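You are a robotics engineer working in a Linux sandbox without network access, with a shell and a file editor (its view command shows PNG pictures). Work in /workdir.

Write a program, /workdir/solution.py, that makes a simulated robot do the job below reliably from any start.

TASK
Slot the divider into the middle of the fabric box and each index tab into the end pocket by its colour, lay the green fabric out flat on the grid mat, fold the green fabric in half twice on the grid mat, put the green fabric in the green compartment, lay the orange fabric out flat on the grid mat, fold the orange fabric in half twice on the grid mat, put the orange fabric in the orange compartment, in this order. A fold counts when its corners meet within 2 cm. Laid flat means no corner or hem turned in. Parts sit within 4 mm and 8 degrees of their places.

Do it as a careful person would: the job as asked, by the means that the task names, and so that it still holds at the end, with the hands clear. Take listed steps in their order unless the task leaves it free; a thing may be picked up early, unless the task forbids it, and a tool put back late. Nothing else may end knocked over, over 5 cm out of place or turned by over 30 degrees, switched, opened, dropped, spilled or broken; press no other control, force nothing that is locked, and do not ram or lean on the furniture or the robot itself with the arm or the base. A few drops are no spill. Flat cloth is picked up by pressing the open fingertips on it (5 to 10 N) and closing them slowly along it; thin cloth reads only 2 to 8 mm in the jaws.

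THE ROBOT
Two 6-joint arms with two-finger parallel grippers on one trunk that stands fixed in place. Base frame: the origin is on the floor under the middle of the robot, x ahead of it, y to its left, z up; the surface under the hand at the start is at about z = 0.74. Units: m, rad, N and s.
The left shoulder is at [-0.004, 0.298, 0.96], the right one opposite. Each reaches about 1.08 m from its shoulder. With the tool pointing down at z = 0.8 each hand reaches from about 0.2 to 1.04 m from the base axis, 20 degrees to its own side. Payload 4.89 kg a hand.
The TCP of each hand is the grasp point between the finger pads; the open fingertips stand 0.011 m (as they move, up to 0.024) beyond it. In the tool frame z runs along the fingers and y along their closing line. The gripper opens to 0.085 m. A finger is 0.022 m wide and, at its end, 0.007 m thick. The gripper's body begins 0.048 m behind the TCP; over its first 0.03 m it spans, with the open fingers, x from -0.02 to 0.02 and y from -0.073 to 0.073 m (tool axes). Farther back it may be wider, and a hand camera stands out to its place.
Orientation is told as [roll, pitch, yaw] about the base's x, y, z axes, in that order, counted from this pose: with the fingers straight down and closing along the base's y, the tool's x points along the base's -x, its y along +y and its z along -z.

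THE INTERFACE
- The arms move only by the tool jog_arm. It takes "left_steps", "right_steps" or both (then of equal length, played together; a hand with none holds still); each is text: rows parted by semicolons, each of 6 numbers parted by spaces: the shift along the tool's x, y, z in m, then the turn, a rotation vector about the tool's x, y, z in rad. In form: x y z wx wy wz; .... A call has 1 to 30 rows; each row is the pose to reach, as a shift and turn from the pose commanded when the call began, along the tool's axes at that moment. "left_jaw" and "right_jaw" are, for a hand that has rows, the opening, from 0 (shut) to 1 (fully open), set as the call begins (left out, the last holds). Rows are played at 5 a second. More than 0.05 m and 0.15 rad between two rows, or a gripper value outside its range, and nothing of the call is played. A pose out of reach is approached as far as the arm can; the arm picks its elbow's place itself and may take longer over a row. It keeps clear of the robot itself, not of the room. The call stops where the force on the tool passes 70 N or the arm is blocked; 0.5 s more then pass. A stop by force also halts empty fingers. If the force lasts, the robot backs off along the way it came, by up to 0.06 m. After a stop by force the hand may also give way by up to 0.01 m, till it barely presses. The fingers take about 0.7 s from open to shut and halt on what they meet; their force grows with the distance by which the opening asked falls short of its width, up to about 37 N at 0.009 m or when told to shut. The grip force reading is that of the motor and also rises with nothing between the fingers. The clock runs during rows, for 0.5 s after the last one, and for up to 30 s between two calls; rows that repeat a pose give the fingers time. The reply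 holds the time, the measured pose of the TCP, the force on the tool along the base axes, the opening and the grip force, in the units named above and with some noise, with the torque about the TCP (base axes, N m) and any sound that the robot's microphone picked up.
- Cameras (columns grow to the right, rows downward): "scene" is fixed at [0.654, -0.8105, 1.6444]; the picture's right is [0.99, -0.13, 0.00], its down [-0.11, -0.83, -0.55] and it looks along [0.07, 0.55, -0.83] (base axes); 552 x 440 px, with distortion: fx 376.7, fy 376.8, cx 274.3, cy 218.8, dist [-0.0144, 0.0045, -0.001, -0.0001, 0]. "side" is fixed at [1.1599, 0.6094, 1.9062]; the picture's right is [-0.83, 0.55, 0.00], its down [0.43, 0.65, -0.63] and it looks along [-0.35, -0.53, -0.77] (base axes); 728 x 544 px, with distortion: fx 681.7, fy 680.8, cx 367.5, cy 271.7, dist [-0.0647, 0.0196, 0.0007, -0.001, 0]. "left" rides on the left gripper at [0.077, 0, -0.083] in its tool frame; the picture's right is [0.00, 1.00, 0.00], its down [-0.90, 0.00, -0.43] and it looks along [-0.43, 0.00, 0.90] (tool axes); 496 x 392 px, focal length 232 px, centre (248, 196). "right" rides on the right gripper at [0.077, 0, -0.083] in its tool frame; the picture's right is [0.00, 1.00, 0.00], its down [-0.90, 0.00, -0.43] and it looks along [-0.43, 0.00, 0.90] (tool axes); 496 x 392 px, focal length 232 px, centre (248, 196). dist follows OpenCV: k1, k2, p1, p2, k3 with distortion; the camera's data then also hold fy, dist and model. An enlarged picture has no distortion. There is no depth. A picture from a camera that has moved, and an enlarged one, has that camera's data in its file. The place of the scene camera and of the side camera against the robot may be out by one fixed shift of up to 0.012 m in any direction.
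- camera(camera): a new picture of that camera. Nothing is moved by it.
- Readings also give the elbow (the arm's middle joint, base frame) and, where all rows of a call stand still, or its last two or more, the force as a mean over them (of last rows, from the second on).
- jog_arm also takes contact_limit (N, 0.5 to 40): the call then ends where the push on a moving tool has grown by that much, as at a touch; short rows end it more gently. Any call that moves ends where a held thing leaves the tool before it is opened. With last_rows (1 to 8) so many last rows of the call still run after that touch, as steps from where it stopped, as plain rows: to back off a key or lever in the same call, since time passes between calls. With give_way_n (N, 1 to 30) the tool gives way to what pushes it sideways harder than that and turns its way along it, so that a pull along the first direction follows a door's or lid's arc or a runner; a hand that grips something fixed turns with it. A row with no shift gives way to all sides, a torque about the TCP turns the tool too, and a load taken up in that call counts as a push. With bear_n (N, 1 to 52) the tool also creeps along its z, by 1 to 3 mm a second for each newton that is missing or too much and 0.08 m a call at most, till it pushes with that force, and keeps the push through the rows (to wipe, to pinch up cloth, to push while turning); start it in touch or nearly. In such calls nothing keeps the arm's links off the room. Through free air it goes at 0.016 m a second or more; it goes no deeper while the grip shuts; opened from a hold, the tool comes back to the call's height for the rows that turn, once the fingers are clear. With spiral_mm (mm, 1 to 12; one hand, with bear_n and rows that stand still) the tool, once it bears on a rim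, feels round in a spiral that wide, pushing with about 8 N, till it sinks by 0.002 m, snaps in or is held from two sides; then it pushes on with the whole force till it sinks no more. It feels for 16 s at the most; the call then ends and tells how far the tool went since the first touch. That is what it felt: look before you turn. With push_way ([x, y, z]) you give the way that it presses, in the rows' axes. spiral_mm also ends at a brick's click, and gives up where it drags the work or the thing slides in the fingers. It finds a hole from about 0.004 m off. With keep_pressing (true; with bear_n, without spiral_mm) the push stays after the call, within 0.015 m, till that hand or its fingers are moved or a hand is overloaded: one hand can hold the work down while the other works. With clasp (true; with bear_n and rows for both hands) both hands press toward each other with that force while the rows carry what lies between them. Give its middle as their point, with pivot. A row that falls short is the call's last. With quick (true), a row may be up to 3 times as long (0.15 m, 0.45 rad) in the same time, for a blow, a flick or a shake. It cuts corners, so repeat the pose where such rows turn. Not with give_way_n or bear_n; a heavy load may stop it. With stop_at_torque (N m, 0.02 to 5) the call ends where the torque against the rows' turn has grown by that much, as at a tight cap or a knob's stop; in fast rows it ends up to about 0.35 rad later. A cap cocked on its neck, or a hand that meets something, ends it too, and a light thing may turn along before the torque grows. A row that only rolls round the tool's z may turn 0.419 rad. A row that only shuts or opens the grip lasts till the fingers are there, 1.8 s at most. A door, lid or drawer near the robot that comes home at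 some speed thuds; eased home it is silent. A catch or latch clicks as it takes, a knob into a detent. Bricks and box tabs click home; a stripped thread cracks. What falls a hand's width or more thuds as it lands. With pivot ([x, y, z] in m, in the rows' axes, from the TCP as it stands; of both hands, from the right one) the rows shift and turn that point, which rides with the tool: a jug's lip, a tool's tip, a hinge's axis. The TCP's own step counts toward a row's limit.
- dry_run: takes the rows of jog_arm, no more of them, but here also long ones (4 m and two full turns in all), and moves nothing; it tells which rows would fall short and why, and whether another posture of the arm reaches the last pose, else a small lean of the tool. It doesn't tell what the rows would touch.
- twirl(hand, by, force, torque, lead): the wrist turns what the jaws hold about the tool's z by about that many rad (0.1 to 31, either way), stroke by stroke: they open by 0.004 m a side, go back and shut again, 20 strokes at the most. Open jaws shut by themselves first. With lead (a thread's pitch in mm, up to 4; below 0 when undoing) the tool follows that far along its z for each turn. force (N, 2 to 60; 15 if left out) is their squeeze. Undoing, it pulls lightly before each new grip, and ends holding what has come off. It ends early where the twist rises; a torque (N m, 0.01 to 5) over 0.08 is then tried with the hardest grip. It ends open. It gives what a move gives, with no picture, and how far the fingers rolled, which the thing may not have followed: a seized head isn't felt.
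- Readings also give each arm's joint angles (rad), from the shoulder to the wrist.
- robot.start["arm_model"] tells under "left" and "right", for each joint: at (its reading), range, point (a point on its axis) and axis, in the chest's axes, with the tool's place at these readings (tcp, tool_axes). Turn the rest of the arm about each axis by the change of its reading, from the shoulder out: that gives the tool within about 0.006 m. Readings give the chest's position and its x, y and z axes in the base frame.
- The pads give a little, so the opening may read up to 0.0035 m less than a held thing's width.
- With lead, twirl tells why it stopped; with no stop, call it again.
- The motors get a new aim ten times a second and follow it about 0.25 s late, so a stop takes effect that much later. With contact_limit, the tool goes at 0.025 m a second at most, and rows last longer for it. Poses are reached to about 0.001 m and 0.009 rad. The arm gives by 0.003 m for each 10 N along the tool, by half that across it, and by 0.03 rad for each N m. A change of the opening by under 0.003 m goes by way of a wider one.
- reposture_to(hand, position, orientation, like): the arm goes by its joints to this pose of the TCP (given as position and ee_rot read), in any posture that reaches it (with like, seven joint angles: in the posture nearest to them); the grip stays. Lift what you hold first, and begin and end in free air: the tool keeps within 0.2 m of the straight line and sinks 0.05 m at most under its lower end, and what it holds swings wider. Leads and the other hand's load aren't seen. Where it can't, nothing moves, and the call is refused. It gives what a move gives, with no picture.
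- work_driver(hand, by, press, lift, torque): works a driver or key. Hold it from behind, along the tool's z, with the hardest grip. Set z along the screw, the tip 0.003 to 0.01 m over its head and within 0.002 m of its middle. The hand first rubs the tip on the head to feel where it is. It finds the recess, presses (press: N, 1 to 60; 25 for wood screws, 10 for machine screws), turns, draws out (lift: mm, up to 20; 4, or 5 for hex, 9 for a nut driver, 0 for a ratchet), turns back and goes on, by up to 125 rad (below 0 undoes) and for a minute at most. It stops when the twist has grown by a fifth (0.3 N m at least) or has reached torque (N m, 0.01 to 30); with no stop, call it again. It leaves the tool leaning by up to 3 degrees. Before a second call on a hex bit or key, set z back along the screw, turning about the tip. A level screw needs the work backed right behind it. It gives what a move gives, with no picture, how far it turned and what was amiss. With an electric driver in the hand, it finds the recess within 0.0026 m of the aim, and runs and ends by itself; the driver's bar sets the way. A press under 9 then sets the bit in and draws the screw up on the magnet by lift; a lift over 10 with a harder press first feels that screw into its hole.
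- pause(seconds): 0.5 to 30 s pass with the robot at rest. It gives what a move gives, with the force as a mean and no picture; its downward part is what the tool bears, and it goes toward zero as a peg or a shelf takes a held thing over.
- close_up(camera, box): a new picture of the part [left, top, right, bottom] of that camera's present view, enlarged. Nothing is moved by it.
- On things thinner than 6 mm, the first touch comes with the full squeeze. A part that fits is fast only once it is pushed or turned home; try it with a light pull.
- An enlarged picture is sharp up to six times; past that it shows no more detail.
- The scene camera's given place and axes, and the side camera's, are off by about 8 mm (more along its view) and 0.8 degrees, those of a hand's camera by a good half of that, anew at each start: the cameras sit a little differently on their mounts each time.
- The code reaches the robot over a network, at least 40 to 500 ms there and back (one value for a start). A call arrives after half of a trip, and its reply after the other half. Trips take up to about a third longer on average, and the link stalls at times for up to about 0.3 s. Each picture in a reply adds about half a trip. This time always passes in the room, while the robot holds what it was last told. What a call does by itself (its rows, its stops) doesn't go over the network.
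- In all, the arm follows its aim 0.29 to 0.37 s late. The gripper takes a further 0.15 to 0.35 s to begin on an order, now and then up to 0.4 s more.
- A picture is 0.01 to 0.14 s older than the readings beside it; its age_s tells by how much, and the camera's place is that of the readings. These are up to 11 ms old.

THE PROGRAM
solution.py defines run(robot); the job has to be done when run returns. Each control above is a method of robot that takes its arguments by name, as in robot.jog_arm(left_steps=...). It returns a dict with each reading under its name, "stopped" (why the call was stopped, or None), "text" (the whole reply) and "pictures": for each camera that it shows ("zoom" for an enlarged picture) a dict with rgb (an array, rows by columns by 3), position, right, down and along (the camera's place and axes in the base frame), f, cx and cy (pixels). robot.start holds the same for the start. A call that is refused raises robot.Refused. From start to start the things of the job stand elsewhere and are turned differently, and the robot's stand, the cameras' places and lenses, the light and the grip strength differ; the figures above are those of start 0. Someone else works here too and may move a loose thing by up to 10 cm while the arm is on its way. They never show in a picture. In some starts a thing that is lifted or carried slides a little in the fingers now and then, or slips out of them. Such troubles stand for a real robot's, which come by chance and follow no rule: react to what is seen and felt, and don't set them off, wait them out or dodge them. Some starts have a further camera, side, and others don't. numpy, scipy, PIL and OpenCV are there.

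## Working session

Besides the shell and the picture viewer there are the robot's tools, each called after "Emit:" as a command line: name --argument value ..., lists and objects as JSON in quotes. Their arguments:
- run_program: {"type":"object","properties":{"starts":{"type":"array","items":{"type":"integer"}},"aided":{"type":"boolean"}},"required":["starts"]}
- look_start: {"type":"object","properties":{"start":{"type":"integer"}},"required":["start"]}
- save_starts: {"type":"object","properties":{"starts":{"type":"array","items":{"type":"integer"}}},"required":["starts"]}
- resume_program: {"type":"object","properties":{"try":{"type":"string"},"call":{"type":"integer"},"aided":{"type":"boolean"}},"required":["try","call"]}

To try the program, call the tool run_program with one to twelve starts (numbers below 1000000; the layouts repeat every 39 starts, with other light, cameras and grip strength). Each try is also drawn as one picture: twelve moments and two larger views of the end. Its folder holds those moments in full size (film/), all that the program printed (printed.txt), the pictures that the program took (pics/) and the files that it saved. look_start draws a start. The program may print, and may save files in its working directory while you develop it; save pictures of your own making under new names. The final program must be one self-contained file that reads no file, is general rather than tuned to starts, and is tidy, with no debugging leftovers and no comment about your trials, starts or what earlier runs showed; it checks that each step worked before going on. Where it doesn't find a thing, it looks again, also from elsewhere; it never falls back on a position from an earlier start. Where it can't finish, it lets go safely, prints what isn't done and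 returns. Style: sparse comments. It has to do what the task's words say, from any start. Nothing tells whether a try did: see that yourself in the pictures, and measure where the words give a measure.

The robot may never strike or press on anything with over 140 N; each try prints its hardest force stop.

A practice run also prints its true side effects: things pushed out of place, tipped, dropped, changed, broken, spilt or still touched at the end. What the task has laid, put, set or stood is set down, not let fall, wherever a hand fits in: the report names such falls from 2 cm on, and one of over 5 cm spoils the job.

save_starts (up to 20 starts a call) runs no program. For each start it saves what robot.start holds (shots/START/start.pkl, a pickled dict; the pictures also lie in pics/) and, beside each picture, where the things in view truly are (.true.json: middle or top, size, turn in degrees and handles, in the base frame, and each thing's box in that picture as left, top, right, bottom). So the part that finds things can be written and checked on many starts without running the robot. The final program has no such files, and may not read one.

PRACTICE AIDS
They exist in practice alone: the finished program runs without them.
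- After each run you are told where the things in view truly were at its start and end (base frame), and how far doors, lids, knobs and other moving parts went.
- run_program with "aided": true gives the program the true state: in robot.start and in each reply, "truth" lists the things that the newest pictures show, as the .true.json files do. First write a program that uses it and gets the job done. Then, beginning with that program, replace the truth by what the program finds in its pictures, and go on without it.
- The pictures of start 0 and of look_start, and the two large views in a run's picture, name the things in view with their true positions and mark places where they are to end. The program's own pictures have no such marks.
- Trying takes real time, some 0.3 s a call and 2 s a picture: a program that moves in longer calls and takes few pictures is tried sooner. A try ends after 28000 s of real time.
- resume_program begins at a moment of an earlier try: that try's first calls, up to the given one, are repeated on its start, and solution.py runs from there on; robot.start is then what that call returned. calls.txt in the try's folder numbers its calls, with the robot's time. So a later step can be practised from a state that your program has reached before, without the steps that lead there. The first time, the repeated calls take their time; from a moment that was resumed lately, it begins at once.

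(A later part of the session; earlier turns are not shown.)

```bash
cd /workdir; cat src/30_cloth.py src/dev.py src/dev2.py body.py
```

```text
# ---------------------------------------------------------------- seeing the fabrics

SIDE = 0.25


def dyed(view, colour):
    red, blue, bright = view.tones()
    if colour == 'green':
        return (red < -0.13) & (blue < -0.06) & (bright > 12)
    return (red > 0.22) & (blue < -0.08) & (blue > -1.55 * red) & (bright > 12)


def cloth_mask(view, colour, near, allowed=True):
    """The fabric's pixels: its dyed squares or stripes, and the pale threads among them."""
    mm = view.scale(near) / 1000
    core = morph(dyed(view, colour) & allowed, cv2.MORPH_OPEN, 0.6 * mm)
    fringe = morph(core, cv2.MORPH_DILATE, 5.5 * mm)
    bluish = view.tones()[1] > 0.11
    around = [cv2.GaussianBlur((m & ~fringe).astype(np.float32), (0, 0), 4 * mm) for m in (bluish, ~bluish)]
    mask = morph(core, cv2.MORPH_CLOSE, 6 * mm) | (fringe & (around[0] > 4 * around[1]))
    return morph(mask & ~bluish, cv2.MORPH_CLOSE, 1.2 * mm)


def fit_line(points):
    """A point on the line through most of the points, and its direction in their order."""
    x, y, px, py = cv2.fitLine(points[:, :2].astype(np.float32) * 1000, cv2.DIST_HUBER, 1.0, 0.01, 0.01).ravel()
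    along = np.array([x, y, 0.0])
    return np.array([px / 1000, py / 1000, points[0, 2]]), along * np.sign(along @ (points[-1] - points[0]))


def crossing(first, second):
    (p, a), (q, b) = first, second
    return p + a * np.cross(q - p, b)[2] / np.cross(a, b)[2]


class Corner:
    """Where two hems meet, or would meet if the tip were not turned in."""

    def __init__(self, tip, inward, index, missing=0.0, merit=0.0):
        self.tip, self.inward, self.index, self.missing, self.merit = tip, inward, index, missing, merit

    def side(self, sense):
        """The direction of the hem that leaves the corner in this sense round the outline."""
        return turn(-sense * np.pi / 4 * UP) @ self.inward


Hem = collections.namedtuple('Hem', 'corner sense length end')


class Cloth:
    """A fabric as it lies in one picture: its outline, hems and corners."""

    def __init__(self, view, colour, near, half=0.27, free=None):
        self.chart = chart = Chart(near, (half, half), 0.001)
        mask = chart.draw(view, cloth_mask(view, colour, near)) > 0.5
        patches = blobs(mask if free is None else mask & free(chart.points), 400)
        if not patches:
            raise Trouble('the %s fabric is not in view' % colour)
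        self.mask = ndimage.binary_fill_holes(patches[0])
        self.area = self.mask.sum() * chart.step ** 2
        self.middle = chart.points[self.mask].mean(0)
        edge = outline(self.mask)[::-1]
        run = np.r_[0, np.cumsum(np.linalg.norm(np.diff(edge, axis=0), axis=1))]
        edge = np.column_stack([np.interp(np.arange(run[-1]), run, c) for c in edge.T])
        self.edge = chart.place(ndimage.gaussian_filter1d(edge, 1.0, axis=0, mode='wrap'))
        self.seen = view.inside(view.project(self.edge), 3) & (np.abs(self.edge - near).max(1) < half - 0.004)
        self.read_weave(view)
        self.corners = self.find_corners()

    def read_weave(self, view):
        """Marks the stretches of the outline that run with the pattern, as hems do and most folds do not."""
        ink = self.chart.draw(view, np.log(view.rgb[..., 2] + 4.0))
        self.ink = ink = cv2.GaussianBlur(ink, (0, 0), 1.0) - cv2.GaussianBlur(ink, (0, 0), 6.0)
        slope = (cv2.Sobel(ink, -1, 1, 0) + 1j * cv2.Sobel(ink, -1, 0, 1)) * morph(self.mask, cv2.MORPH_ERODE, 3)
        weave = np.abs(slope) ** 2 * np.exp(4j * np.angle(slope))
        cells = self.chart.cell(self.edge)
        local = sum(k * sample(cv2.GaussianBlur(part, (0, 0), 6), cells) for k, part in ((1, weave.real), (1j, weave.imag)))
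        along = np.roll(self.edge, -7, 0) - np.roll(self.edge, 7, 0)
        slant = np.abs(wrap(np.arctan2(along[:, 1], along[:, 0]) - np.angle(local) / 4, np.pi / 2))
        self.hem = (slant < 0.25) & self.seen

    def evenness(self, tip, first, second):
        """How much of the pattern inside a corner is explained by threads along its two hems."""
        steps = np.arange(0.0, 0.032, 0.001)
        patch = sample(self.ink, self.chart.cell(tip + steps[:, None, None] * first + steps[:, None] * second))
        return float((patch.mean(0).var() + patch.mean(1).var()) / (patch.var() + 1e-6))

    def stretch(self, first, last):
        return np.arange(first, last) % len(self.edge)

    def find_corners(self):
        along = np.roll(self.edge, -8, 0) - np.roll(self.edge, 8, 0)
        before, after = np.roll(along, 22, 0), np.roll(along, -22, 0)
        bend = np.arctan2(np.cross(before, after)[:, 2], (before * after).sum(1))
        found = []
        for i in np.flatnonzero((bend > 0.7) & self.seen)[::3]:
            for gap, length in ((4, 24), (6, 44), (16, 40), (28, 40)):
                sides = self.stretch(i - gap - length, i - gap), self.stretch(i + gap, i + gap + length)
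                hem = min(self.hem[side].mean() for side in sides)
                if hem < 0.6:
                    continue
                lines = [fit_line(self.edge[side]) for side in sides]
                if np.cross(lines[0][1], lines[1][1])[2] < 0.92:
                    continue
                tip, inward = crossing(*lines), unit(lines[1][1] - lines[0][1])
                ragged = max(np.abs(np.cross(self.edge[side] - p, a)[:, 2]).mean() for side, (p, a) in zip(sides, lines))
                missing = max(((self.edge[self.stretch(i - gap, i + gap)] - tip) @ inward).min(), 0.0)
                even = self.evenness(tip + inward * (0.01 + missing), -lines[0][1], lines[1][1])
                merit = hem * np.sqrt(even) * min(1.0, 0.6 + length / 100) - 150 * ragged - 10 * missing
                found.append(Corner(tip, inward, i, missing, merit))
        corners = []
        for corner in sorted(found, key=lambda c: -c.merit):
            if corner.merit > 0.1 and all(norm(corner.tip - c.tip) > 0.04 for c in corners):
                corners.append(corner)
        return corners

    def spot(self, index):
        """A point of the outline, with the directions along it and into the cloth."""
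        point, along = fit_line(self.edge[self.stretch(index - 14, index + 15)])
        return point, along, np.cross(UP, along)

    def hems(self):
        """The hems that run from a corner: that corner, the sense round the outline, the length and the far corner."""
        along = np.roll(self.edge, -6, 0) - np.roll(self.edge, 6, 0)
        before, after = np.roll(along, 9, 0), np.roll(along, -9, 0)
        straight = np.abs(np.arctan2(np.cross(before, after)[:, 2], (before * after).sum(1))) < 0.55
        good = straight & (ndimage.uniform_filter1d(self.hem.astype(float), 21, mode='wrap') > 0.4)
        corners, found = [c for c in self.corners if c.merit > 0.35], []
        for corner, sense in itertools.product(corners, (1, -1)):
            walk = (corner.index + sense * np.arange(30, 240)) % len(self.edge)
            run = 30 + int(np.argmin(np.r_[good[walk], False]))
            length, end = run * self.chart.step + corner.missing, None
            for other in corners:
                side = (corner.index + sense * np.arange(sense * (other.index - corner.index) % len(self.edge))) % len(self.edge)
                if abs(len(side) * self.chart.step / SIDE - 0.98) < 0.1 and self.hem[side[15:-15]].mean() > 0.75:
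                    length, end = SIDE, other
            found.append(Hem(corner, sense, length, end))
        return found

    def point(self):
        """The sharpest point of the outline, for want of a true corner."""
        before, after = (np.roll(self.edge, k, 0) - self.edge for k in (30, -30))
        depth = np.cross(after, before)[:, 2] / np.linalg.norm(after - before, axis=1)
        i = int(np.argmax(np.where(self.seen, depth, -1)))
        return Corner(self.edge[i], level(before[i] + after[i]), i)

    def box(self, direction):
        """Middle, axis, length and width of the rectangle that the outline fills, with the axis nearest a direction."""
        points = cv2.boxPoints(cv2.minAreaRect(self.edge[:, :2].astype(np.float32)))
        points = np.column_stack([points, np.full(4, self.edge[0, 2])])
        lines = []
        for a, b in zip(points, np.roll(points, -1, 0)):
            off = np.abs(np.cross(self.edge - a, unit(b - a))[:, 2])
            share = (self.edge - a) @ (b - a) / norm(b - a) ** 2
            lines.append(fit_line(self.edge[(off < 0.03) & (np.abs(share - 0.5) < 0.35)]))
        points = np.array([crossing(a, b) for a, b in zip(lines, lines[1:] + lines[:1])])
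        first, second = (points[1] - points[0] + points[2] - points[3]) / 2, (points[3] - points[0] + points[2] - points[1]) / 2
        first, second = sorted([first, second], key=lambda v: -abs(unit(v) @ direction))
        return points.mean(0), np.cross(unit(second), UP) * np.sign(np.cross(unit(second), UP) @ direction), norm(first), norm(second)


import os, pickle, time, sys, traceback
START=int(os.getcwd().split('start')[-1].split('_')[0]) if 'start' in os.getcwd() else 0
np.set_printoptions(precision=4,suppress=True,linewidth=200)
LOG=[]; T0=time.time(); BODY=[]
def note(*a):
    with open('notes.txt','a') as f: print('[%d %.0f %.0f]'%(BODY[0].robot._n if BODY else 0,BODY[0].now['time'] if BODY else 0,time.time()-T0),*a,file=f)
_look=Eyes.look
def look(self,camera,points=None,margin=0.02,tag=''):
    v=_look(self,camera,points,margin)
    d=dict(v.__dict__)
    if 'tool' in d: d['tool']=(v.tool.p,v.tool.R)
    LOG.append(dict(tag=tag or sys._getframe(1).f_code.co_name,cam=camera,view=d,pic=dict(rgb=v.rgb),read={k:x for k,x in self.body.now.items() if k not in('pictures','text')}))
    v.index=len(LOG)-1
    return v
Eyes.look=look
def savelog(): pickle.dump(LOG,open('log.pkl','wb'))
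def thing(tr,name):
    for t in tr or []:
        if t['name']==name: return t
def show(b,h,tag=''):
    r=b.now; note(tag,h,r[h+'_position'],r[h+'_ee_rot'],'F',r[h+'_wrist_force'],'w',r[h+'_gripper_width'],r[h+'_gripper_force'],r['stopped'])
def park_pose(b,h):
    base=b.arms[h].base
    return np.array([0.50,0.12 if h=='left' else -0.50,1.05]),TOOL_DOWN
def setup(robot):
    b=Body(robot); BODY.append(b); e=Eyes(b)
    mat=spot_mat(list(e.first.values()))
    shots=[]
    for h in HANDS:
        other=HANDS[h=='left']; out=b.arms[h].outward(mat.p); side=np.cross(UP,out)
        plan=[(35,0,0,.40),(38,-22,-75,.33),(25,15,70,.36),(55,0,0,.34)] if h=='left' else [(5,0,0,.42),(15,60,-80,.33),(25,0,150,.34),(15,-70,80,.36)]
        for k,(tilt,az,roll,dist) in enumerate(plan):
            d=-UP*np.cos(np.radians(tilt))+turn(UP*np.radians(az))@out*np.sin(np.radians(tilt))
            p,R=e.aimed(h,mat.p,d,dist,turn(UP*np.radians(roll))@side)
            if b.arms[h].solve(p,R) is None: note('unreachable',h,k); continue
            b.sweep({h:[(p,R)],other:[park_pose(b,other)]} if k==0 else {h:[(p,R)]}); b.wait(0.5)
            v=e.look(h,tag='cal')
            if k==0:
                mat=spot_mat([v]) or mat; v.white=e.white[h]=table_white(v,mat)
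            shots.append((h,v))
    t=time.process_time()
    mat,seats=calibrate(shots,mat); e.seats=seats
    note('mat',mat.p,np.degrees(bearing(mat.R[:,0])),seats,time.process_time()-t)
    for c in e.fixed: e.white[c]=table_white(e.first[c],mat)
    return b,e,mat
def peek(b,e,h,point,d,dist,size,tag,closing=None):
    if closing is None: closing=np.cross(UP,b.arms[h].outward(point))
    for c in (closing,-closing):
        p,R=e.aimed(h,point,d,dist,c)
        if b.arms[h].solve(p,R) is not None: break
    else: note('peek unreachable',tag); return
    b.move(h,p,R,jaw=0.085)
    return e.look(h,[point],size,tag=tag)
def quad(C):
    box=cv2.boxPoints(cv2.minAreaRect(C[:,:2].astype(np.float32)))
    return np.c_[box,np.full(4,C[0,2])]
_play=Body.play
def play(self,paths,jaws=None,**o):
    r=_play(self,paths,jaws,**o)
    for h,pa in paths.items():
        p,R=self.pose(h); dp=norm(p-pa[-1][0]); dr=norm(rotvec(R.T@pa[-1][1]))
        if 'contact_limit' not in o and (r or ((dp>0.008 or dr>0.04) and 'bear_n' not in o)): note('OFF',h,'%.4f %.3f'%(dp,dr),r)
    return r
Body.play=play
def quick_setup(robot):
    b=Body(robot); BODY.append(b); e=Eyes(b); mat=Frame.flat([.725,-.226,.74],np.radians(-9))
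    for c in e.fixed: e.white[c]=table_white(e.first[c],mat)
    shots=[]; h='right'; out=b.arms[h].outward(mat.p); side=np.cross(UP,out)
    for k,(tilt,az,roll,dist) in enumerate([(5,0,0,.42),(15,60,-80,.33),(15,-70,80,.36)]):
        d=-UP*np.cos(np.radians(tilt))+turn(UP*np.radians(az))@out*np.sin(np.radians(tilt))
        p,R=e.aimed(h,mat.p,d,dist,turn(UP*np.radians(roll))@side)
        b.sweep({h:[(p,R)],'left':[park_pose(b,'left')]})
        v=e.look(h,tag='cal')
        if k==0: v.white=e.white[h]=table_white(v,mat)
        v.white=e.white[h]; shots.append((h,v))
    mat,seats=calibrate(shots,mat); e.seats.update(seats); mat.p[2]=0.74
    return b,e,mat
class Cell:
    def __init__(s,robot):
        s.body,s.eyes,s.mat=quick_setup(robot); s.chance=np.random.default_rng(START)
    def park(s,h): return park_pose(s.body,h)
    def free(s,p): return s.mat.local(p)[...,1]<0.19
    def clear(s,p,R):
        c=s.mat.local(p+Arm.HAND[:,:3]@R.T); r=Arm.HAND[:,3]
        return not ((c[:,1]+r>0.19)&(c[:,2]-r<0.065)).any()
    def snapshot(s,tag):
        c=s.eyes.fixed[-1]; s.eyes.look(c,[s.body.pose(h)[0]+dz*UP for h in HANDS for dz in (0,-0.25) if s.body.width(h)<0.02],0.08,tag=tag)
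def closeups(f,pts,tag):
    b,e=f.body,f.eyes
    for p in pts: peek(b,e,'right',p,-UP+0.5*b.arms['right'].outward(p),0.2,0.045,tag)
def chain(robot):
    cell=Cell(robot); mat=cell.mat; U,V=mat.R[:,0],mat.R[:,1]
    col=['green','orange','orange'][START%3]; k=START//3
    f=Fabric(cell,col)
    cloth=f.spread(np.array([.62,-.47,.74] if col=='green' else [.79,-.56,.74]),tries=4)
    if cloth.area<0.054: return
    closeups(f,[c.tip+0.015*c.inward for c in cloth.corners[:4]],'flatc')
    return
    box=cloth.box(U); note('box',box)
    f.halve(box,-0.7,np.array([-0.02,0.02]),-1)
    cloth=f.survey(tag='fold1'); a=turn(-0.7*UP); box=cloth.box(a@V); note('box',box)
    f.halve(box,0.85,np.array([-0.06,0.04]),1,hands=2-k%2)
    cloth=f.survey(tag='fold2'); a=turn(0.85*UP)@U; box=cloth.box(a); note('box',box)
    closeups(f,[box[0]-box[1]*box[2]/2+s*np.cross(UP,box[1])*box[3]/2 for s in(1,-1)],'fold2c')
    cell.body.move('right',*cell.park('right'))
    floor=np.array([.719,.069,.746] if col=='green' else [.891,.042,.746])
    f.stow(box[0]+box[1]*box[2]/2,-box[1],floor,V)
    peek(cell.body,cell.eyes,'left',floor,-UP+0.6*cell.body.arms['left'].outward(floor),0.3,0.1,'stowed')
def run(robot):
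    try: chain(robot)
    except Exception: note(traceback.format_exc())
    savelog()
```

```bash
cd /workdir; cat src/40_fabric.py
```

```text
# ---------------------------------------------------------------- handling the fabrics

FINGERTIP = 0.0245
PLEAT = 0.034
DEPTH = 0.032
MARGIN = 0.016
EDGE = 0.01
HOLDING = 0.0007


def raised(pose, by):
    return pose[0] + by * UP, pose[1]


class Grip:
    """One hand's pinch: the fingers close along 'inward', which points to the bulk of the cloth."""

    def __init__(self, arm, point, inward, side, tilt=0.0):
        self.arm, self.point, self.inward, self.side, self.tilt = arm, point, inward, side, tilt
        self.roll = 0.0

    def start(self):
        self.roll = 0.0
        return self.pose(self.point, self.inward)

    def pose(self, point, inward, down=True):
        """The fingertips at a point, leant out no more than the reach asks; None if that does not help."""
        out = self.arm.outward(point)
        axis = inward * np.sign(np.cross(out, inward)[2]) if down else np.cross(UP, out)
        for lean in (0.0, 0.08, 0.16, 0.25, 0.35) + (() if down else (0.5, 0.65, 0.8)):
            R = turn(-axis * lean) @ leaning(self.side * inward, self.tilt)
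            p = point - R @ [-0.009 * np.clip(R[2, 0] / 0.2, -1, 1), 0, FINGERTIP]
            q = self.arm.solve(p + (0.06 * UP if down else 0.025 * out), R, any_roll=True)
            if q is not None:
                self.roll += wrap(q[5] - self.roll)
                return p, turn(self.arm.forward(q)[3][5] * (np.clip(self.roll, -2.85, 2.85) - self.roll)) @ R
        return None


class Fabric:
    """Spreads one fabric on the mat, folds it and puts it away."""

    def __init__(self, cell, colour):
        self.cell, self.body, self.eyes, self.mat, self.colour = cell, cell.body, cell.eyes, cell.mat, colour
        self.held, self.moved = {}, False

    def flat(self, point):
        return at_height(point, self.mat.p[2])

    def tip(self, hand):
        p, R = self.body.pose(hand)
        return p + FINGERTIP * R[:, 2]

    def survey(self, near=None, tag='survey'):
        near = self.mat.p if near is None else self.flat(near)
        out = self.body.arms['right'].outward(near)
        pose = self.eyes.aimed('right', near, 0.1 * out - UP, 0.42, self.mat.R[:, 1])
        self.body.sweep({'right': [pose], 'left': [self.cell.park('left')]}, jaws={hand: FULL_OPEN for hand in HANDS})
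        view = self.eyes.look('right', near + rectangle(0.18, 0.2, 0.05)[0] @ self.mat.R.T, 0.0, tag=tag)
        return Cloth(view, self.colour, near + 0.002 * UP, free=self.cell.free)

    def choose(self, wanted, finish=None, hands=(HANDS, HANDS[::-1]), tilts=(0.0,)):
        """The best grips for a list of (point, inward), judged there and at the station that finish(grips) gives."""
        best = (-np.inf, None)
        for hands, tilt, sides in itertools.product(hands, tilts, itertools.product((1, -1), repeat=len(wanted))):
            grips = {}
            for hand, side, (point, inward), (other, _) in zip(hands, sides, wanted, wanted[::-1]):
                away = np.sign(leaning(side * inward)[:, 0] @ (point - other))
                grips[hand] = Grip(self.body.arms[hand], self.flat(point), inward, side, tilt * away)
            score = 0.0
            for station in [None] + ([finish(grips)] if finish else []):
                poses = {hand: grip.pose(*station[hand]) if station else grip.start() for hand, grip in grips.items()}
                if None in poses.values() or not all(self.cell.clear(*pose) for pose in poses.values()):
                    break
                both = {**{hand: self.body.pose(hand) for hand in self.held}, **poses}
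                room = self.body.room(both) if len(both) == 2 else 1.0
                if room < 0.015:
                    break
                score += min(room, 0.06) - 0.3 * sum(1 + R[2, 2] for _, R in poses.values())
                score -= sum(0.003 * abs(grip.roll) + 0.2 * max(abs(grip.roll) - 2.7, 0) for grip in grips.values())
            else:
                best = max(best, (score, grips), key=lambda option: option[0])
        return best[1]

    def pinch(self, grips, opening=None, force=7):
        if grips is None:
            raise Trouble('the %s fabric is out of reach' % self.colour)
        body = self.body
        poses = {hand: grip.start() for hand, grip in grips.items()}
        body.sweep({hand: [raised(pose, 0.06)] for hand, pose in poses.items()}, jaws={hand: opening or PLEAT for hand in grips})
        body.sweep({hand: [raised(pose, 0.004)] for hand, pose in poses.items()}, 0.12)
        body.stay(grips, 4, bear_n=force)
        body.stay(grips, 5, 0.0, bear_n=force)
        body.sweep({hand: [raised(body.pose(hand), 0.025)] for hand in grips}, 0.1)
        self.held.update(grips)
        note('pinched', [(h, body.width(h), body.now[h + '_gripper_force']) for h in grips])
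        self.check_hold()

    def check_hold(self):
        if any(self.body.width(hand) < HOLDING for hand in self.held):
            raise Trouble('the %s fabric is not in the fingers' % self.colour)

    def carry(self, stations, speed=0.2, **options):
        """Takes the held points through stations, each a dict of hand: (point, inward)."""
        routes = {hand: [grip.pose(*s[hand], down=s[hand][0][2] < self.mat.p[2] + 0.04) for s in stations]
                  for hand, grip in self.held.items()}
        if any(pose is None for route in routes.values() for pose in route):
            raise Trouble('the way with the %s fabric is out of reach' % self.colour)
        stopped = self.body.sweep(routes, speed, **options)
        self.check_hold()
        if stopped:
            raise Trouble(stopped)
        self.moved = True
        for hand, grip in self.held.items():
            grip.point, grip.inward = stations[-1][hand]

    def smooth_out(self, force=3):
        """Undoes the pleats: opens the fingers while they press, and draws the slack outward."""
        body, opening = self.body, PLEAT + 0.006
        body.stay(self.held, 3, bear_n=force)
        body.stay(self.held, 5, opening, bear_n=force)
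        paths = {}
        for hand, grip in self.held.items():
            p, R = body.pose(hand)
            paths[hand] = [(p - grip.side * level(R[:, 1]) * s * (opening / 2 + 0.003), R) for s in np.linspace(0.25, 1, 4)]
        body.play(paths, bear_n=force)
        self.let_go(opening, 0)

    def let_go(self, opening=0.03, rows=3):
        if rows:
            self.body.stay(self.held, rows, opening)
        self.body.sweep({hand: [raised(self.body.pose(hand), 0.06)] for hand in self.held}, 0.15, {hand: opening for hand in self.held})
        self.held = {}

    def set_down(self):
        """Lowers whatever is still held onto the table and opens the fingers."""
        body = self.body
        self.held = {hand: grip for hand, grip in self.held.items() if body.width(hand) > HOLDING}
        if self.held:
            body.sweep({hand: [raised(body.pose(hand), self.mat.p[2] + 0.012 - self.tip(hand)[2])] for hand in self.held})
            self.let_go()

    def pair(self, middle, angle, span, height, inwards):
        """A station with the left hand and the right a span apart, on a line turned from the mat's width."""
        frame = Frame.flat(self.mat.place([*middle, height]), bearing(self.mat.R[:, 0]) + angle)
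        return {hand: (frame.place([0, sign * span / 2, 0]), frame.R @ inwards[hand]) for hand, sign in zip(HANDS, (1, -1))}

    @staticmethod
    def lead(grips):
        """1 if the held edge of the cloth is the far one once the left hand is on the left, else -1."""
        across = grips['left'].point - grips['right'].point
        return -np.sign(sum(np.cross(grip.inward, across)[2] for grip in grips.values()))

    def sheet(self, grips, ahead, height, span=None, lead=None, inwards=None):
        """A station with both hands across the mat, so far ahead in the direction of laying."""
        span = span or norm(grips['left'].point - grips['right'].point)
        lead = lead or self.lead(grips)
        inwards = inwards or {hand: np.array([-lead, 0, 0]) for hand in HANDS}
        return self.pair((lead * ahead - 0.01, min(0.01, 0.125 - span / 2)), 0.0, span, height, inwards)

    def tauten(self, most):
        """Draws the right hand away from the left till the cloth pulls; gives the span that is just taut."""
        p, R = self.body.pose('right')
        away = level(self.tip('right') - self.tip('left'))
        stopped = self.body.play({'right': [(p + away * s, R) for s in np.arange(0.004, most, 0.004)]}, contact_limit=2.0)
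        self.check_hold()
        pull = (self.body.force('left') - self.body.force('right')) @ away / 2
        span = norm(self.tip('right') - self.tip('left'))
        note('taut', span, norm(self.body.pose('right')[0] - p), pull, stopped)
        return span - 0.003 - 0.0006 * np.clip(pull, 0, 12)

    def lay(self, lead, inwards=None, slack=0.05):
        """Hangs the fabric from both hands, taut, and lays it down with its lower edge trailing."""
        span = norm(at_height(self.held['left'].point - self.held['right'].point, 0.0)) - 0.012
        station = lambda ahead, height: self.sheet(self.held, ahead, height, span, lead, inwards)
        self.carry([station(-0.05, 0.28)], ease=True)
        span = self.tauten(slack)
        self.carry([station(-0.14, 0.27)], ease=True)
        self.cell.snapshot('sheet')
        self.carry([station(*s) for s in ((-0.135, 0.22), (0.05, 0.04), (0.087, 0.012), (0.077, 0.004))], 0.12)

    @staticmethod
    def by_corner(corner, sense):
        """Where to pinch next to a corner so that the pleat lies along one of its hems."""
        along, inward = corner.side(sense), corner.side(-sense)
        return corner.tip + along * (MARGIN + 1.4 * corner.missing) + inward * DEPTH, inward

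    def hem_grips(self, cloth, used):
        """Grips at both ends of the most promising hem, if a long one is in reach."""
        options = []
        for hem in cloth.hems():
            wanted = [self.by_corner(hem.corner, hem.sense)]
            if hem.end:
                wanted.append(self.by_corner(hem.end, -hem.sense))
            else:
                point, _, inward = cloth.spot(hem.corner.index + hem.sense * int(hem.length / cloth.chart.step - 30))
                wanted.append((point + inward * DEPTH, inward))
            score = hem.length + 0.1 * (hem.corner.merit + (hem.end.merit if hem.end else 0))
            score -= 0.1 * sum(norm(point - spot) < 0.05 for point, _ in wanted for spot in used)
            if hem.length > 0.165 and hem.corner.merit > 0.6:
                options.append((-score, len(options), wanted))
        for _, _, wanted in sorted(options):
            tilts = (0.0, 0.3) if norm(wanted[0][0] - wanted[1][0]) < 0.17 else (0.0,)
            grips = self.choose(wanted, lambda grips: self.sheet(grips, 0.087, 0.0), tilts=tilts)
            if grips:
                return grips
        return None

    def lay_out(self, grips):
        self.pinch(grips)
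        self.lay(self.lead(grips))
        self.smooth_out()

    def edge_spots(self, cloth):
        """Places on the outline to hang the fabric from, best first: on a hem, a little way from a corner."""
        options = []
        for hem in cloth.hems():
            run = min(hem.length - 0.022, 0.065)
            score = hem.corner.merit + 15 * run + min(hem.length, 0.12) * 3
            options.append((score, hem.corner.index + hem.sense * int(run / cloth.chart.step)))
        for index in range(0, len(cloth.edge), 20):
            point, along, inward = cloth.spot(index)
            even = cloth.evenness(point + 0.004 * inward - 0.016 * along, along, inward)
            options.append((0.7 * cloth.hem[cloth.stretch(index - 25, index + 25)].mean() + 0.7 * even, index))
        options = sorted(((score + self.cell.chance.uniform(0, 0.15), index) for score, index in options), reverse=True)
        return [cloth.spot(index) for _, index in options if cloth.seen[index % len(cloth.edge)]]

    def tail_grips(self):
        """Looks at the trailing end with the free hand; gives a grip at its farthest corner."""
        near, out = self.mat.place([-0.02, 0.05, 0.002]), self.body.arms['left'].outward(self.mat.p)
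        self.body.move('left', *self.eyes.aimed('left', near, 0.5 * out - UP, 0.33, np.cross(UP, out)), jaw=FULL_OPEN)
        cloth = Cloth(self.eyes.look('left', [near], 0.16, tag='tail'), self.colour, near, free=self.cell.free)
        held = self.flat(self.tip('right'))
        far = int(np.argmax(np.linalg.norm(cloth.edge - held, axis=1)))
        line = level(cloth.edge[far] - held)
        corners = [c for c in cloth.corners if c.merit > 0.35 and norm(c.tip - held) > norm(cloth.edge[far] - held) - 0.04]
        options = [self.by_corner(corner, sense) for corner in corners[:1] for sense in (1, -1)]
        options.sort(key=lambda option: abs(option[1] @ line))
        note('tail', norm(cloth.edge[far] - held), [(round(c.merit, 2), round(c.missing, 3)) for c in corners])
        for wanted in options + [(cloth.edge[far] - 0.022 * line, np.cross(UP, line)), (cloth.edge[far] - DEPTH * line, -line)]:
            grips = self.choose([wanted], hands=[('left',)])
            if grips:
                return grips
        return None

    def stretch_out(self, cloth):
        """Hangs the fabric from its edge, takes its lowest corner in the other hand, and lays it down taut between them."""
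        station = lambda v, z: {'right': (self.mat.place([-0.02, v, z]), -self.mat.R[:, 0])}
        options = (self.choose([(point + EDGE * inward, -along)], lambda _: station(-0.17, 0.0), [('right',)])
                   for point, along, inward in self.edge_spots(cloth))
        self.pinch(next(filter(None, options), None))
        grip = self.held['right']
        note('edge', self.mat.local(grip.point))
        self.carry([{'right': (grip.point + 0.28 * UP, grip.inward)}, station(0.11, 0.33)], ease=True)
        self.cell.snapshot('hang')
        self.carry([station(0.09, 0.29), station(-0.17, 0.03)], 0.15)
        for attempt in range(3):
            try:
                self.pinch(self.tail_grips())
                break
            except Trouble:
                self.held.pop('left', None)
                if attempt == 2 or self.body.width('right') < HOLDING:
                    raise
        back = turn((np.pi / 2 - bearing(self.held['left'].point - grip.point)) * UP)
        self.lay(1, {hand: back @ grip.inward for hand, grip in self.held.items()}, 0.12)
        self.let_go()

    def is_flat(self, cloth):
        corners = sorted(cloth.corners[:4], key=lambda c: c.index)
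        return (len(corners) == 4 and cloth.area > 0.93 * SIDE ** 2 and max(c.missing for c in corners) < 0.006
                and all(abs(norm(a.tip - b.tip) - SIDE) < 0.016 for a, b in zip(corners, corners[1:] + corners[:1])))

    def spread(self, near, tries=6):
        cloth, laid, used = self.survey(near), 0, []
        for k in range(tries + 1):
            note('cloth %.4f' % cloth.area, ['%s %.2f %.0f' % (self.mat.local(c.tip)[:2].round(2), c.merit, 1000 * c.missing) for c in cloth.corners])
            if self.is_flat(cloth) or k == tries or cloth.area > 0.058:
                return cloth
            grips = self.hem_grips(cloth, used) if laid < 2 else None
            try:
                if grips:
                    note('lay_out')
                    self.lay_out(grips)
                    laid, used = laid + 1, [grip.point for grip in grips.values()]
                else:
                    note('stretch_out')
                    self.stretch_out(cloth)
                    laid, used = 0, []
            except Trouble as trouble:
                note(trouble)
                self.set_down()
            cloth = self.survey(cloth.middle if not self.moved else None)

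    def halve(self, box, angle, middle, lead, hands=2, force=7):
        """Lifts the fabric by its middle line, so that the halves hang together, and lays them down as one."""
        centre, along, length, width = box
        span, hang = (width - 0.03) * (hands - 1), (length - PLEAT) / 2
        sense = np.sign(along @ turn(angle * UP) @ self.mat.R[:, 0])
        inwards = {hand: np.array([sense, 0, 0]) for hand in HANDS}
        station = lambda s, z: self.pair(middle + lead * heading(angle)[:2] * s, angle, span, z, inwards)
        wanted = [(centre + sign * sense * np.cross(UP, along) * span / 2, along) for sign in (1, -1)][:hands]
        grips = self.choose(wanted, lambda _: station(hang / 2, 0.0), [HANDS[-hands:]], (0.0, 0.38) if span < 0.15 and hands == 2 else (0.0,))
        self.pinch(grips, force=force)
        self.carry([{hand: (grip.point + (hang + 0.025) * UP, grip.inward) for hand, grip in grips.items()}], 0.12)
        self.carry([station(-hang / 2 - 0.05, hang + 0.025)], ease=True)
        self.cell.snapshot('halves')
        self.carry([station(s, z) for s, z in ((-hang / 2 - 0.03, hang - 0.005), (hang / 2 - 0.035, 0.035), (hang / 2 - 0.005, 0.006))], 0.1)
        self.let_go()

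    def stow(self, spine, inward, floor, way):
        self.pinch(self.choose([(spine + inward * 0.012, inward)], lambda _: {'left': (floor, -way)}, [('left',)]), 0.036)
        grip = self.held['left']
        self.carry([{'left': (grip.point + 0.06 * UP + inward * 0.02, inward)}, {'left': (grip.point + 0.19 * UP + inward * 0.05, inward)},
                    {'left': (floor - way * 0.06 + 0.2 * UP, -way)}], ease=True)
        self.cell.snapshot('packet')
        self.carry([{'left': (floor + way * s + z * UP, -way)} for s, z in ((-0.062, 0.112), (-0.045, 0.09), (0.025, 0.035), (0.047, 0.008))], 0.08)
        self.let_go(0.022)
```

```bash
cd /workdir; cat tools/lib.py tools/logmont.py tools/brief.py; python3 tools/brief.py 011 2>&1 | cut -c1-900
```

```text
import glob,sys,pickle,os
sys.path.insert(0,'/workdir/tools')
from logmont import mont
for f in sorted(glob.glob('/workdir/src/[0-9]*.py')): exec(compile(open(f).read(),f,'exec'))
np.set_printoptions(precision=4,suppress=True,linewidth=200)
def start(s): return pickle.load(open(f'/workdir/shots/{s}/start.pkl','rb'))
def log(r): return pickle.load(open(glob.glob(f'/workdir/runs/{r}')[0]+'/log.pkl','rb'))
def asview(e):
    v=View.__new__(View); v.__dict__.update(e['view'])
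    if 'tool' in e['view']: v.tool=Frame(*e['view']['tool'])
    return v
def draw_mask(v,m,c=(255,255,0)):
    im=v.rgb.copy() if isinstance(v,View) else v
    cv2.drawContours(im,cv2.findContours(m.astype(np.uint8),cv2.RETR_LIST,cv2.CHAIN_APPROX_NONE)[0],-1,c,1); return im
MATF=Frame.flat([.725,-.226,.742],np.radians(-9))
def draw_cloth(v,c,crop=True):
    px=v.project(c.chart.points).astype(np.float32); im=cv2.remap(v.rgb,px,None,cv2.INTER_LINEAR)
    for p,h in zip(c.chart.cell(c.edge),c.hem): cv2.circle(im,tuple(int(round(x)) for x in p),0,(255,255,0) if h else (255,0,255),-1)
    for k in c.corners:
        a,b=(tuple(int(x) for x in c.chart.cell(q)) for q in (k.tip,k.tip+0.03*k.inward)); cv2.line(im,a,b,(255,0,0),2)
    for h in c.hems():
        idx=(h.corner.index+h.sense*np.arange(15,int(h.length*1000),6))%len(c.edge)
        for i in idx:
            p,a,n=c.spot(i); cv2.circle(im,tuple(int(x) for x in c.chart.cell(p+n*(0.008 if h.sense>0 else 0.012))),1,(0,255,255) if h.end else (255,255,255),-1)
        a,b=(tuple(int(x) for x in c.chart.cell(q)) for q in (h.corner.tip,h.corner.tip+0.02*h.corner.side(h.sense))); cv2.line(im,a,b,(0,0,255) if h.sense>0 else (0,0,0),2)
    im=im[::-1].copy()
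    for k in c.corners:
        x,y=c.chart.cell(k.tip+0.04*k.inward); cv2.putText(im,'%.2f/%d'%(k.merit,k.missing*1000),(int(x)-30,im.shape[0]-int(y)),0,0.45,(255,255,255),2); cv2.putText(im,'%.2f/%d'%(k.merit,k.missing*1000),(int(x)-30,im.shape[0]-int(y)),0,0.45,(0,0,0),1)
    if crop:
        x,y=c.chart.cell(c.middle); y=im.shape[0]-y; r=190
        im=cv2.getRectSubPix(im,(2*r,2*r),(float(x),float(y)))
    return im
def colour_of(v):
    ch=Chart(MATF.p,(.13,.13),.003); return max(('green','orange'),key=lambda c:ch.draw(v,dyed(v,c)).sum())
import sys,pickle,numpy as np
from PIL import Image, ImageDraw
def mont(ims,cols,w,h,out,labels=None):
    W=Image.new('RGB',(w*cols,h*((len(ims)+cols-1)//cols)))
    for k,i in enumerate(ims):
        i=Image.fromarray(i); s=min(w/i.size[0],h/i.size[1]); i=i.resize((int(i.size[0]*s),int(i.size[1]*s)),Image.LANCZOS)
        if labels: ImageDraw.Draw(i).text((2,2),str(labels[k]),fill=(255,255,0))
        W.paste(i,(w*(k%cols),h*(k//cols)))
    W.save(out)
if __name__=='__main__':
    out,cols,w,h,tags=sys.argv[1],int(sys.argv[2]),int(sys.argv[3]),int(sys.argv[4]),sys.argv[5].split(',')
    ims=[];L=[]
    for r in sys.argv[6:]:
        for k,e in enumerate(pickle.load(open(r+'/log.pkl','rb'))):
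            if tags==['all'] or e['tag'] in tags: ims.append(e['pic']['rgb']);L.append('%s %d %s'%(r.split('start')[-1],k,e['tag']))
    mont(ims,cols,w,h,out,L)
import sys,re,glob
run=sys.argv[1]
for s in sys.argv[2:] or sorted((d.split('start')[-1] for d in glob.glob(f'/workdir/runs/{run}_start*')),key=int):
    t=open(f'/workdir/runs/{run}_start{s}/notes.txt').read()
    t=re.sub(r'np\.float64\(([^)]*)\)',r'\1',t); t=re.sub(r'(\d\.\d{3})\d+',r'\1',t.replace('cloth 0.0','cloth .0'))
    out=[]
    for l in t.split('\n'):
        m=re.match(r'\[(\d+) (\d+) \d+\] (.*)',l)
        if not m:
            if l.strip(): out.append(l.strip()[:150])
            continue
        x=m[3]
        if x.startswith('pinched'): x='P'+','.join('%s%.1f/%.0f'%(h[0],1000*float(w),float(g)) for h,w,g in re.findall(r"'(\w+)', ([-\d.e]+), ([-\d.e]+)",re.sub(r'np\.float64\(([^)]*)\)',r'\1',open(f'/workdir/runs/{run}_start{s}/notes.txt').read().split('[%s %s '%(m[1],m[2]))[1].split('\n')[0])))
        elif x.startswith('cloth'): x='\n  [%s] '%m[1]+x[6:11]+' '+' '.join('%s/%s'%c for c in re.findall(r'\] ([\d.]+) (\d+)',x))
        out.append(x[:130])
    print('==',s,' | '.join(out))
== 0 
  [9] .0159 0.84/1 | stretch_out | Pr1.7/37 | edge [-0.062  -0.207  0.    ] | tail 0.251 [(0.9, 0.0)] | Pl1.6/37 | taut 0.263 0.060 2.706 stopped in row 17 (right hand): the force on the tool changed by as much as was asked; the commanded pose n | 
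  [34] .0292 0.51/1 0.42/14 0.23/8 | stretch_out | Pr2.2/36 | edge [-0.023 -0.007  0.    ] | tail 0.171 [] | Pl1.8/37 | taut 0.145 0.013 1.549 stopped in row 6 (right hand): the force on the tool changed by as much as was asked; the commanded pose no | 
  [58] .0233 0.46/4 0.24/2 | stretch_out | Pr1.9/11 | edge [0.085 0.015 0.    ] | tail 0.261 [] | Pl1.3/37 | taut 0.264 0.048 1.932 stopped in row 15 (right hand): the force on the tool changed by as much as was asked; the commanded pose n | 
  [83] .0359 0.78/11 0.11/0 | stretch_out | Pr2.0/36 | edge [-0.014 -0.106  0.    ] | tail 0.253 [] | Pl1.7/36 | taut 0.269 0.051 1.626 stopped in row 15 (right hand): the force on the tool changed by as much as was asked; the commanded pose n | 
  [107] .0340 0.73/5 0.68/1
== 1 
  [9] .0179 0.65/2 | stretch_out | Pr1.8/37 | edge [ 0.095 -0.382  0.    ] | tail 0.186 [(0.77, 0.004)] | Pl1.9/38 | taut 0.196 0.060 2.161 stopped in row 18 (right hand): the force on the tool changed by as much as was asked; the commanded pose n | 
  [34] .0248 0.89/1 0.68/6 0.59/2 | stretch_out | Pr1.3/38 | edge [0.003 0.048 0.    ] | tail 0.170 [(0.41, 0.001)] | Pl1.5/38 | taut 0.202 0.076 2.424 stopped in row 22 (right hand): the force on the tool changed by as much as was asked; the commanded pose n | 
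  [59] .0212 0.95/1 0.57/0 0.13/1 | stretch_out | Pr1.8/4 | edge [-0.007 -0.061  0.    ] | tail 0.193 [(0.5, 0.0)] | Pl1.4/38 | taut 0.207 0.061 -0.069 stopped in row 17 (right hand): the force on the tool changed by as much as was asked; the commanded pose  | 
  [83] .0268 0.73/15 0.44/8 | stretch_out | Pr1.8/38 | edge [-0.021  0.073   0.    ] | tail 0.244 [(0.5, 0.0)] | Pl1.9/7 | taut 0.226 0.042 0.837 stopped in row 13 (right hand): the force on the tool changed by as much as was asked; the commanded pose n | 
  [108] .0422 0.97/0 0.93/0 0.93/1 0.31/0
== 2 
  [9] .0180 0.69/2 | stretch_out | Pr1.6/29 | edge [ 0.092  -0.384  0.    ] | tail 0.250 [(0.87, 0.0)] | Pl1.8/29 | taut 0.250 0.045 1.882 stopped in row 14 (right hand): the force on the tool changed by as much as was asked; the commanded pose n | the way with the orange fabric is out of reach | 
  [34] .0118  | stretch_out | Pr1.8/29 | edge [-0.140 -0.035  0.    ] | tail 0.174 [(0.5, 0.005)] | tail 0.175 [(0.53, 0.004)] | tail 0.175 [(0.53, 0.005)] | the orange fabric is out of reach | 
  [53] .0149 0.31/2 0.19/2 | stretch_out | Pr2.4/12 | edge [-0.009 -0.022  0.    ] | tail 0.184 [(0.66, 0.003)] | tail 0.184 [(0.59, 0.003)] | tail 0.185 [(0.58, 0.003)] | the orange fabric is out of reach | 
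  [73] .0149 0.26/2 | stretch_out | Pr1.7/28 | edge [-0.031 -0.004  0.    ] | tail 0.216 [(0.73, 0.001), (0.41, 0.008)] | Pl1.8/29 | taut 0.244 0.064 1.151 stopped in row 19 (right hand): the force on the tool changed by as much as was asked; the commanded pose n | 
  [98] .0279 0.90/1 0.37/4 0.33/1
== 3 
  [9] .0161 0.92/0 0.70/4 0.53/0 | stretch_out | Pr1.6/31 | edge [-0.058 -0.208  0.    ] | tail 0.249 [(0.56, 0.001)] | Pl1.9/30 | taut 0.228 0.025 1.556 stopped in row 9 (right hand): the force on the tool changed by as much as was asked; the commanded pose no | 
  [34] .0253 0.81/2 0.67/3 0.38/1 | stretch_out | Pr1.7/3 | edge [-0.008 -0.040  0.    ] | tail 0.224 [(0.72, 0.002), (0.48, 0.006)] | Pl0.2/0 | tail 0.233 [(0.87, 0.001)] | Pl1.6/31 | taut 0.278 0.087 2.499 stopped in row 24 (right hand): the force on the tool changed by as much as was asked; the commanded pose n | 
  [65] .0339 0.94/1 0.63/5 0.14/1 | lay_out | Pl1.7/31,r1.9/4 | taut 0.207 0.029 0.537 stopped in row 10 (right hand): the force on the tool changed by as much as was asked; the commanded pose n | 
  [81] .0498 0.90/0 0.83/0 0.81/0 0.78/4 | lay_out | Pl1.6/31,r1.6/30 | taut 0.145 0.014 1.497 stopped in row 6 (right hand): the force on the tool changed by as much as was asked; the commanded pose no | 
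  [97] .0467 0.87/0 0.85/0 0.64/6
== 4 
  [9] .0176 0.65/2 | stretch_out | Pr1.6/22 | edge [ 0.093 -0.381  0.    ] | tail 0.203 [(0.79, 0.003)] | Pl1.7/22 | taut 0.179 0.024 1.479 stopped in row 8 (right hand): the force on the tool changed by as much as was asked; the commanded pose no | 
  [34] .0269 0.95/1 0.82/4 0.53/1 0.30/0 | lay_out | Pl2.0/5,r2.4/6 | taut 0.208 0.042 1.538 stopped in row 12 (right hand): the force on the tool changed by as much as was asked; the commanded pose n | 
  [50] .0271 0.69/0 0.57/12 | lay_out | Pr2.3/6,l2.2/22 | taut 0.214 0.034 0.546 stopped in row 11 (right hand): the force on the tool changed by as much as was asked; the commanded pose n | 
  [66] .0426 0.94/0 0.54/8 0.16/1 | stretch_out | Pr1.3/22 | edge [0.056 0.022 0.    ] | tail 0.259 [(0.7, 0.003)] | Pl2.0/22 | taut 0.280 0.064 1.783 stopped in row 18 (right hand): the force on the tool changed by as much as was asked; the commanded pose n | 
  [90] .0269 
== 5 
  [9] .0178 0.66/1 | stretch_out | Pr1.3/38 | edge [ 0.087 -0.385  0.    ] | tail 0.200 [(0.66, 0.005)] | Pl1.7/34 | taut 0.214 0.057 1.770 stopped in row 17 (right hand): the force on the tool changed by as much as was asked; the commanded pose n | 
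  [34] .0218 0.35/2 0.10/7 | stretch_out | Pr2.5/8 | edge [ 0.112 -0.035  0.    ] | tail 0.228 [(0.44, 0.004)] | Pl3.3/38 | taut 0.205 0.036 0.778 stopped in row 11 (right hand): the force on the tool changed by as much as was asked; the commanded pose n | 
  [58] .0244 0.62/0 0.32/0 | stretch_out | Pr1.6/35 | edge [0.073 0.059 0.    ] | tail 0.143 [] | tail 0.143 [] | tail 0.144 [] | the orange fabric is out of reach | 
  [77] .0175 0.15/0 | stretch_out | Pr1.9/38 | edge [-0.061 -0.049  0.    ] | tail 0.185 [] | tail 0.186 [] | tail 0.186 [] | the orange fabric is out of reach | 
  [97] .0128 0.48/5
== 6 
  [9] .0159 0.91/0 0.66/4 | stretch_out | Pr1.5/41 | edge [-0.059  -0.209  0.    ] | tail 0.262 [(0.57, 0.002)] | Pl1.5/40 | taut 0.289 0.068 2.009 stopped in row 20 (right hand): the force on the tool changed by as much as was asked; the commanded pose n | 
  [34] .0278 0.87/4 0.79/2 0.66/0 0.60/5 | lay_out | Pr1.5/41,l2.2/4 | taut 0.216 0.029 1.401 stopped in row 10 (right hand): the force on the tool changed by as much as was asked; the commanded pose n | 
  [50] .0464 0.93/0 0.91/0 0.90/2 0.87/0 | lay_out | Pr1.5/40,l3.0/5 | taut 0.153 0.017 1.693 stopped in row 7 (right hand): the force on the tool changed by as much as was asked; the commanded pose no | 
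  [66] .0382 0.94/0 0.92/0 0.47/0 0.35/3 | stretch_out | Pr1.8/41 | edge [-0.062 -0.083  0.    ] | tail 0.251 [(0.59, 0.002)] | OFF left 0.023 0.004 stopped in row 2 (left hand): the force on the tool passed its limit at 70 N (the readings are from after the | P | taut 0.254 0.044 1.527 stopped in row 13 (right hand): the force on the tool changed by as much as was asked; the commanded pose n | 
  [90] .0310 0.93/3 0.24/1
== 7 
  [9] .0179 0.63/2 | stretch_out | Pr0.0/25 | the orange fabric is not in the fingers | 
  [16] .0184 0.33/0 0.18/0 | stretch_out | Pr1.3/32 | edge [ 0.086 -0.426  0.    ] | tail 0.272 [(0.67, 0.002)] | Pl1.5/32 | taut 0.288 0.053 2.531 stopped in row 16 (right hand): the force on the tool changed by as much as was asked; the commanded pose n | 
  [41] .0370 0.92/1 0.83/15 0.34/1 | lay_out | Pr2.0/12,l1.4/32 | taut 0.193 0.031 1.514 stopped in row 10 (right hand): the force on the tool changed by as much as was asked; the commanded pose n | 
  [57] .0509 0.96/0 0.93/3 0.86/0 0.66/9 | lay_out | OFF left 0.061 0.430 None | OFF right 0.038 0.024 None | OFF left 0.091 0.396 None | OFF right 0.082 0.024 None | Pl0.2/26,r0.1/24 | the orange fabric is not in the fingers | OFF right 0.198 0.281 stopped in row 9 (left hand): the force on the tool passed its limit at 72 N (the readings are from after th | OFF left 0.279 1.744 stopped in row 9 (left hand): the force on the tool passed its limit at 72 N (the readings are from after the | 
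  [64] .0502 0.93/0 0.90/0 0.71/10 0.69/0
== 8 
  [9] .0178 0.65/2 | stretch_out | Pr1.8/34 | edge [ 0.092 -0.384  0.    ] | tail 0.227 [(0.95, 0.001), (0.4, 0.006)] | Pl1.4/32 | taut 0.245 0.062 2.094 stopped in row 18 (right hand): the force on the tool changed by as much as was asked; the commanded pose n | the way with the orange fabric is out of reach | Traceback (most recent call last): | File "solution.py", line 1098, in run | try: chain(robot) | ~~~~~^^^^^^^ | File "solution.py", line 1083, in chain | cloth=f.spread(np.array([.62,-.47,.74] if col=='green' else [.79,-.56,.74]),tries=4) | File "solution.py", line 961, in spread | cloth = self.survey(cloth.middle if not self.moved else None) | File "solution.py", line 728, in survey | return Cloth(view, self.colour, near + 0.002 * UP, free=self.cell.free) | File "solution.py", line 565, in __init__ | raise Trouble('the %s fabric is not in view' % colour) | <run_path>.Trouble: the
== 9 
  [9] .0158 0.91/0 | stretch_out | Pr1.7/31 | edge [-0.115 -0.195  0.    ] | tail 0.255 [(0.56, 0.012)] | Pl1.1/32 | taut 0.241 0.034 1.432 stopped in row 11 (right hand): the force on the tool changed by as much as was asked; the commanded pose n | the way with the green fabric is out of reach | 
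  [34] .0172 0.76/1 0.24/3 | stretch_out | Pr1.5/32 | edge [-0.125  0.028   0.    ] | tail 0.164 [] | tail 0.164 [(0.4, 0.003)] | tail 0.164 [] | the green fabric is out of reach | 
  [53] .0157 0.79/5 0.32/6 0.23/12 | stretch_out | Pr1.9/32 | edge [-0.033 -0.035  0.    ] | tail 0.197 [(0.87, 0.0), (0.62, 0.001)] | Pl1.5/28 | taut 0.201 0.038 1.421 stopped in row 12 (right hand): the force on the tool changed by as much as was asked; the commanded pose n | 
  [78] .0186  | stretch_out | Pr3.3/6 | edge [0.010 0.026 0.    ] | tail 0.165 [] | Pl1.4/32 | taut 0.208 0.079 1.761 stopped in row 22 (right hand): the force on the tool changed by as much as was asked; the commanded pose n | 
  [102] .0208 0.59/0
== 10 
  [9] .0179 0.70/1 | stretch_out | Pr1.6/9 | edge [ 0.090 -0.383  0.    ] | tail 0.225 [(0.95, 0.001)] | Pl1.3/38 | taut 0.233 0.048 1.464 stopped in row 14 (right hand): the force on the tool changed by as much as was asked; the commanded pose n | 
  [34] .0286 0.95/1 0.93/2 0.93/4 0.70/1 0.49/6 0.25/8 | stretch_out | Pr1.6/37 | edge [ 0.021 -0.085  0.    ] | tail 0.259 [(0.92, 0.0), (0.52, 0.002)] | Pl1.3/38 | taut 0.258 0.042 0.457 stopped in row 13 (right hand): the force on the tool changed by as much as was asked; the commanded pose n | the way with the orange fabric is out of reach | 
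  [58] .0204 0.37/0 | stretch_out | Pr2.0/38 | edge [-0.130  0.119  0.    ] | tail 0.266 [(0.95, 0.002)] | Pl1.8/8 | taut 0.278 0.056 1.633 stopped in row 16 (right hand): the force on the tool changed by as much as was asked; the commanded pose n | the way with the orange fabric is out of reach | 
  [83] .0227  | stretch_out | Pr2.0/5 | edge [-0.123  0.065  0.    ] | tail 0.230 [] | Pl1.9/38 | taut 0.202 0.016 1.725 stopped in row 6 (right hand): the force on the tool changed by as much as was asked; the commanded pose no | 
  [108] .0254 0.78/7 0.72/4 0.16/4
== 11 
  [9] .0177 0.66/1 | stretch_out | Pr1.7/38 | edge [ 0.093 -0.381  0.    ] | tail 0.233 [(0.94, 0.002)] | Pl1.6/39 | taut 0.245 0.060 1.448 stopped in row 18 (right hand): the force on the tool changed by as much as was asked; the commanded pose n | 
  [34] .0287 0.94/4 | stretch_out | Pr1.5/37 | edge [ 0.008 -0.108  0.    ] | tail 0.287 [(0.64, 0.001)] | Pl1.6/39 | taut 0.302 0.060 1.740 stopped in row 17 (right hand): the force on the tool changed by as much as was asked; the commanded pose n | the way with the orange fabric is out of reach | 
  [58] .0141 0.76/1 0.66/2 | stretch_out | Pr1.6/37 | edge [-0.143 -0.142  0.    ] | tail 0.292 [] | Pl1.6/39 | taut 0.309 0.050 2.186 stopped in row 15 (right hand): the force on the tool changed by as much as was asked; the commanded pose n | 
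  [82] .0196 0.84/1 | stretch_out | Pr4.7/5 | edge [-0.004 -0.027  0.    ] | tail 0.159 [] | Pl1.5/39 | taut 0.175 0.053 1.267 stopped in row 16 (right hand): the force on the tool changed by as much as was asked; the commanded pose n | 
  [106] .0152 0.48/3 0.44/0
```

```bash
cd /workdir; python3 tools/logmont.py view/a.png 5 380 300 hang,tail,sheet,survey runs/011_start3 runs/011_start7; python3 tools/logmont.py view/b.png 5 380 300 hang,tail,sheet,survey runs/011_start1 runs/011_start11
```

```text
(no output)
```

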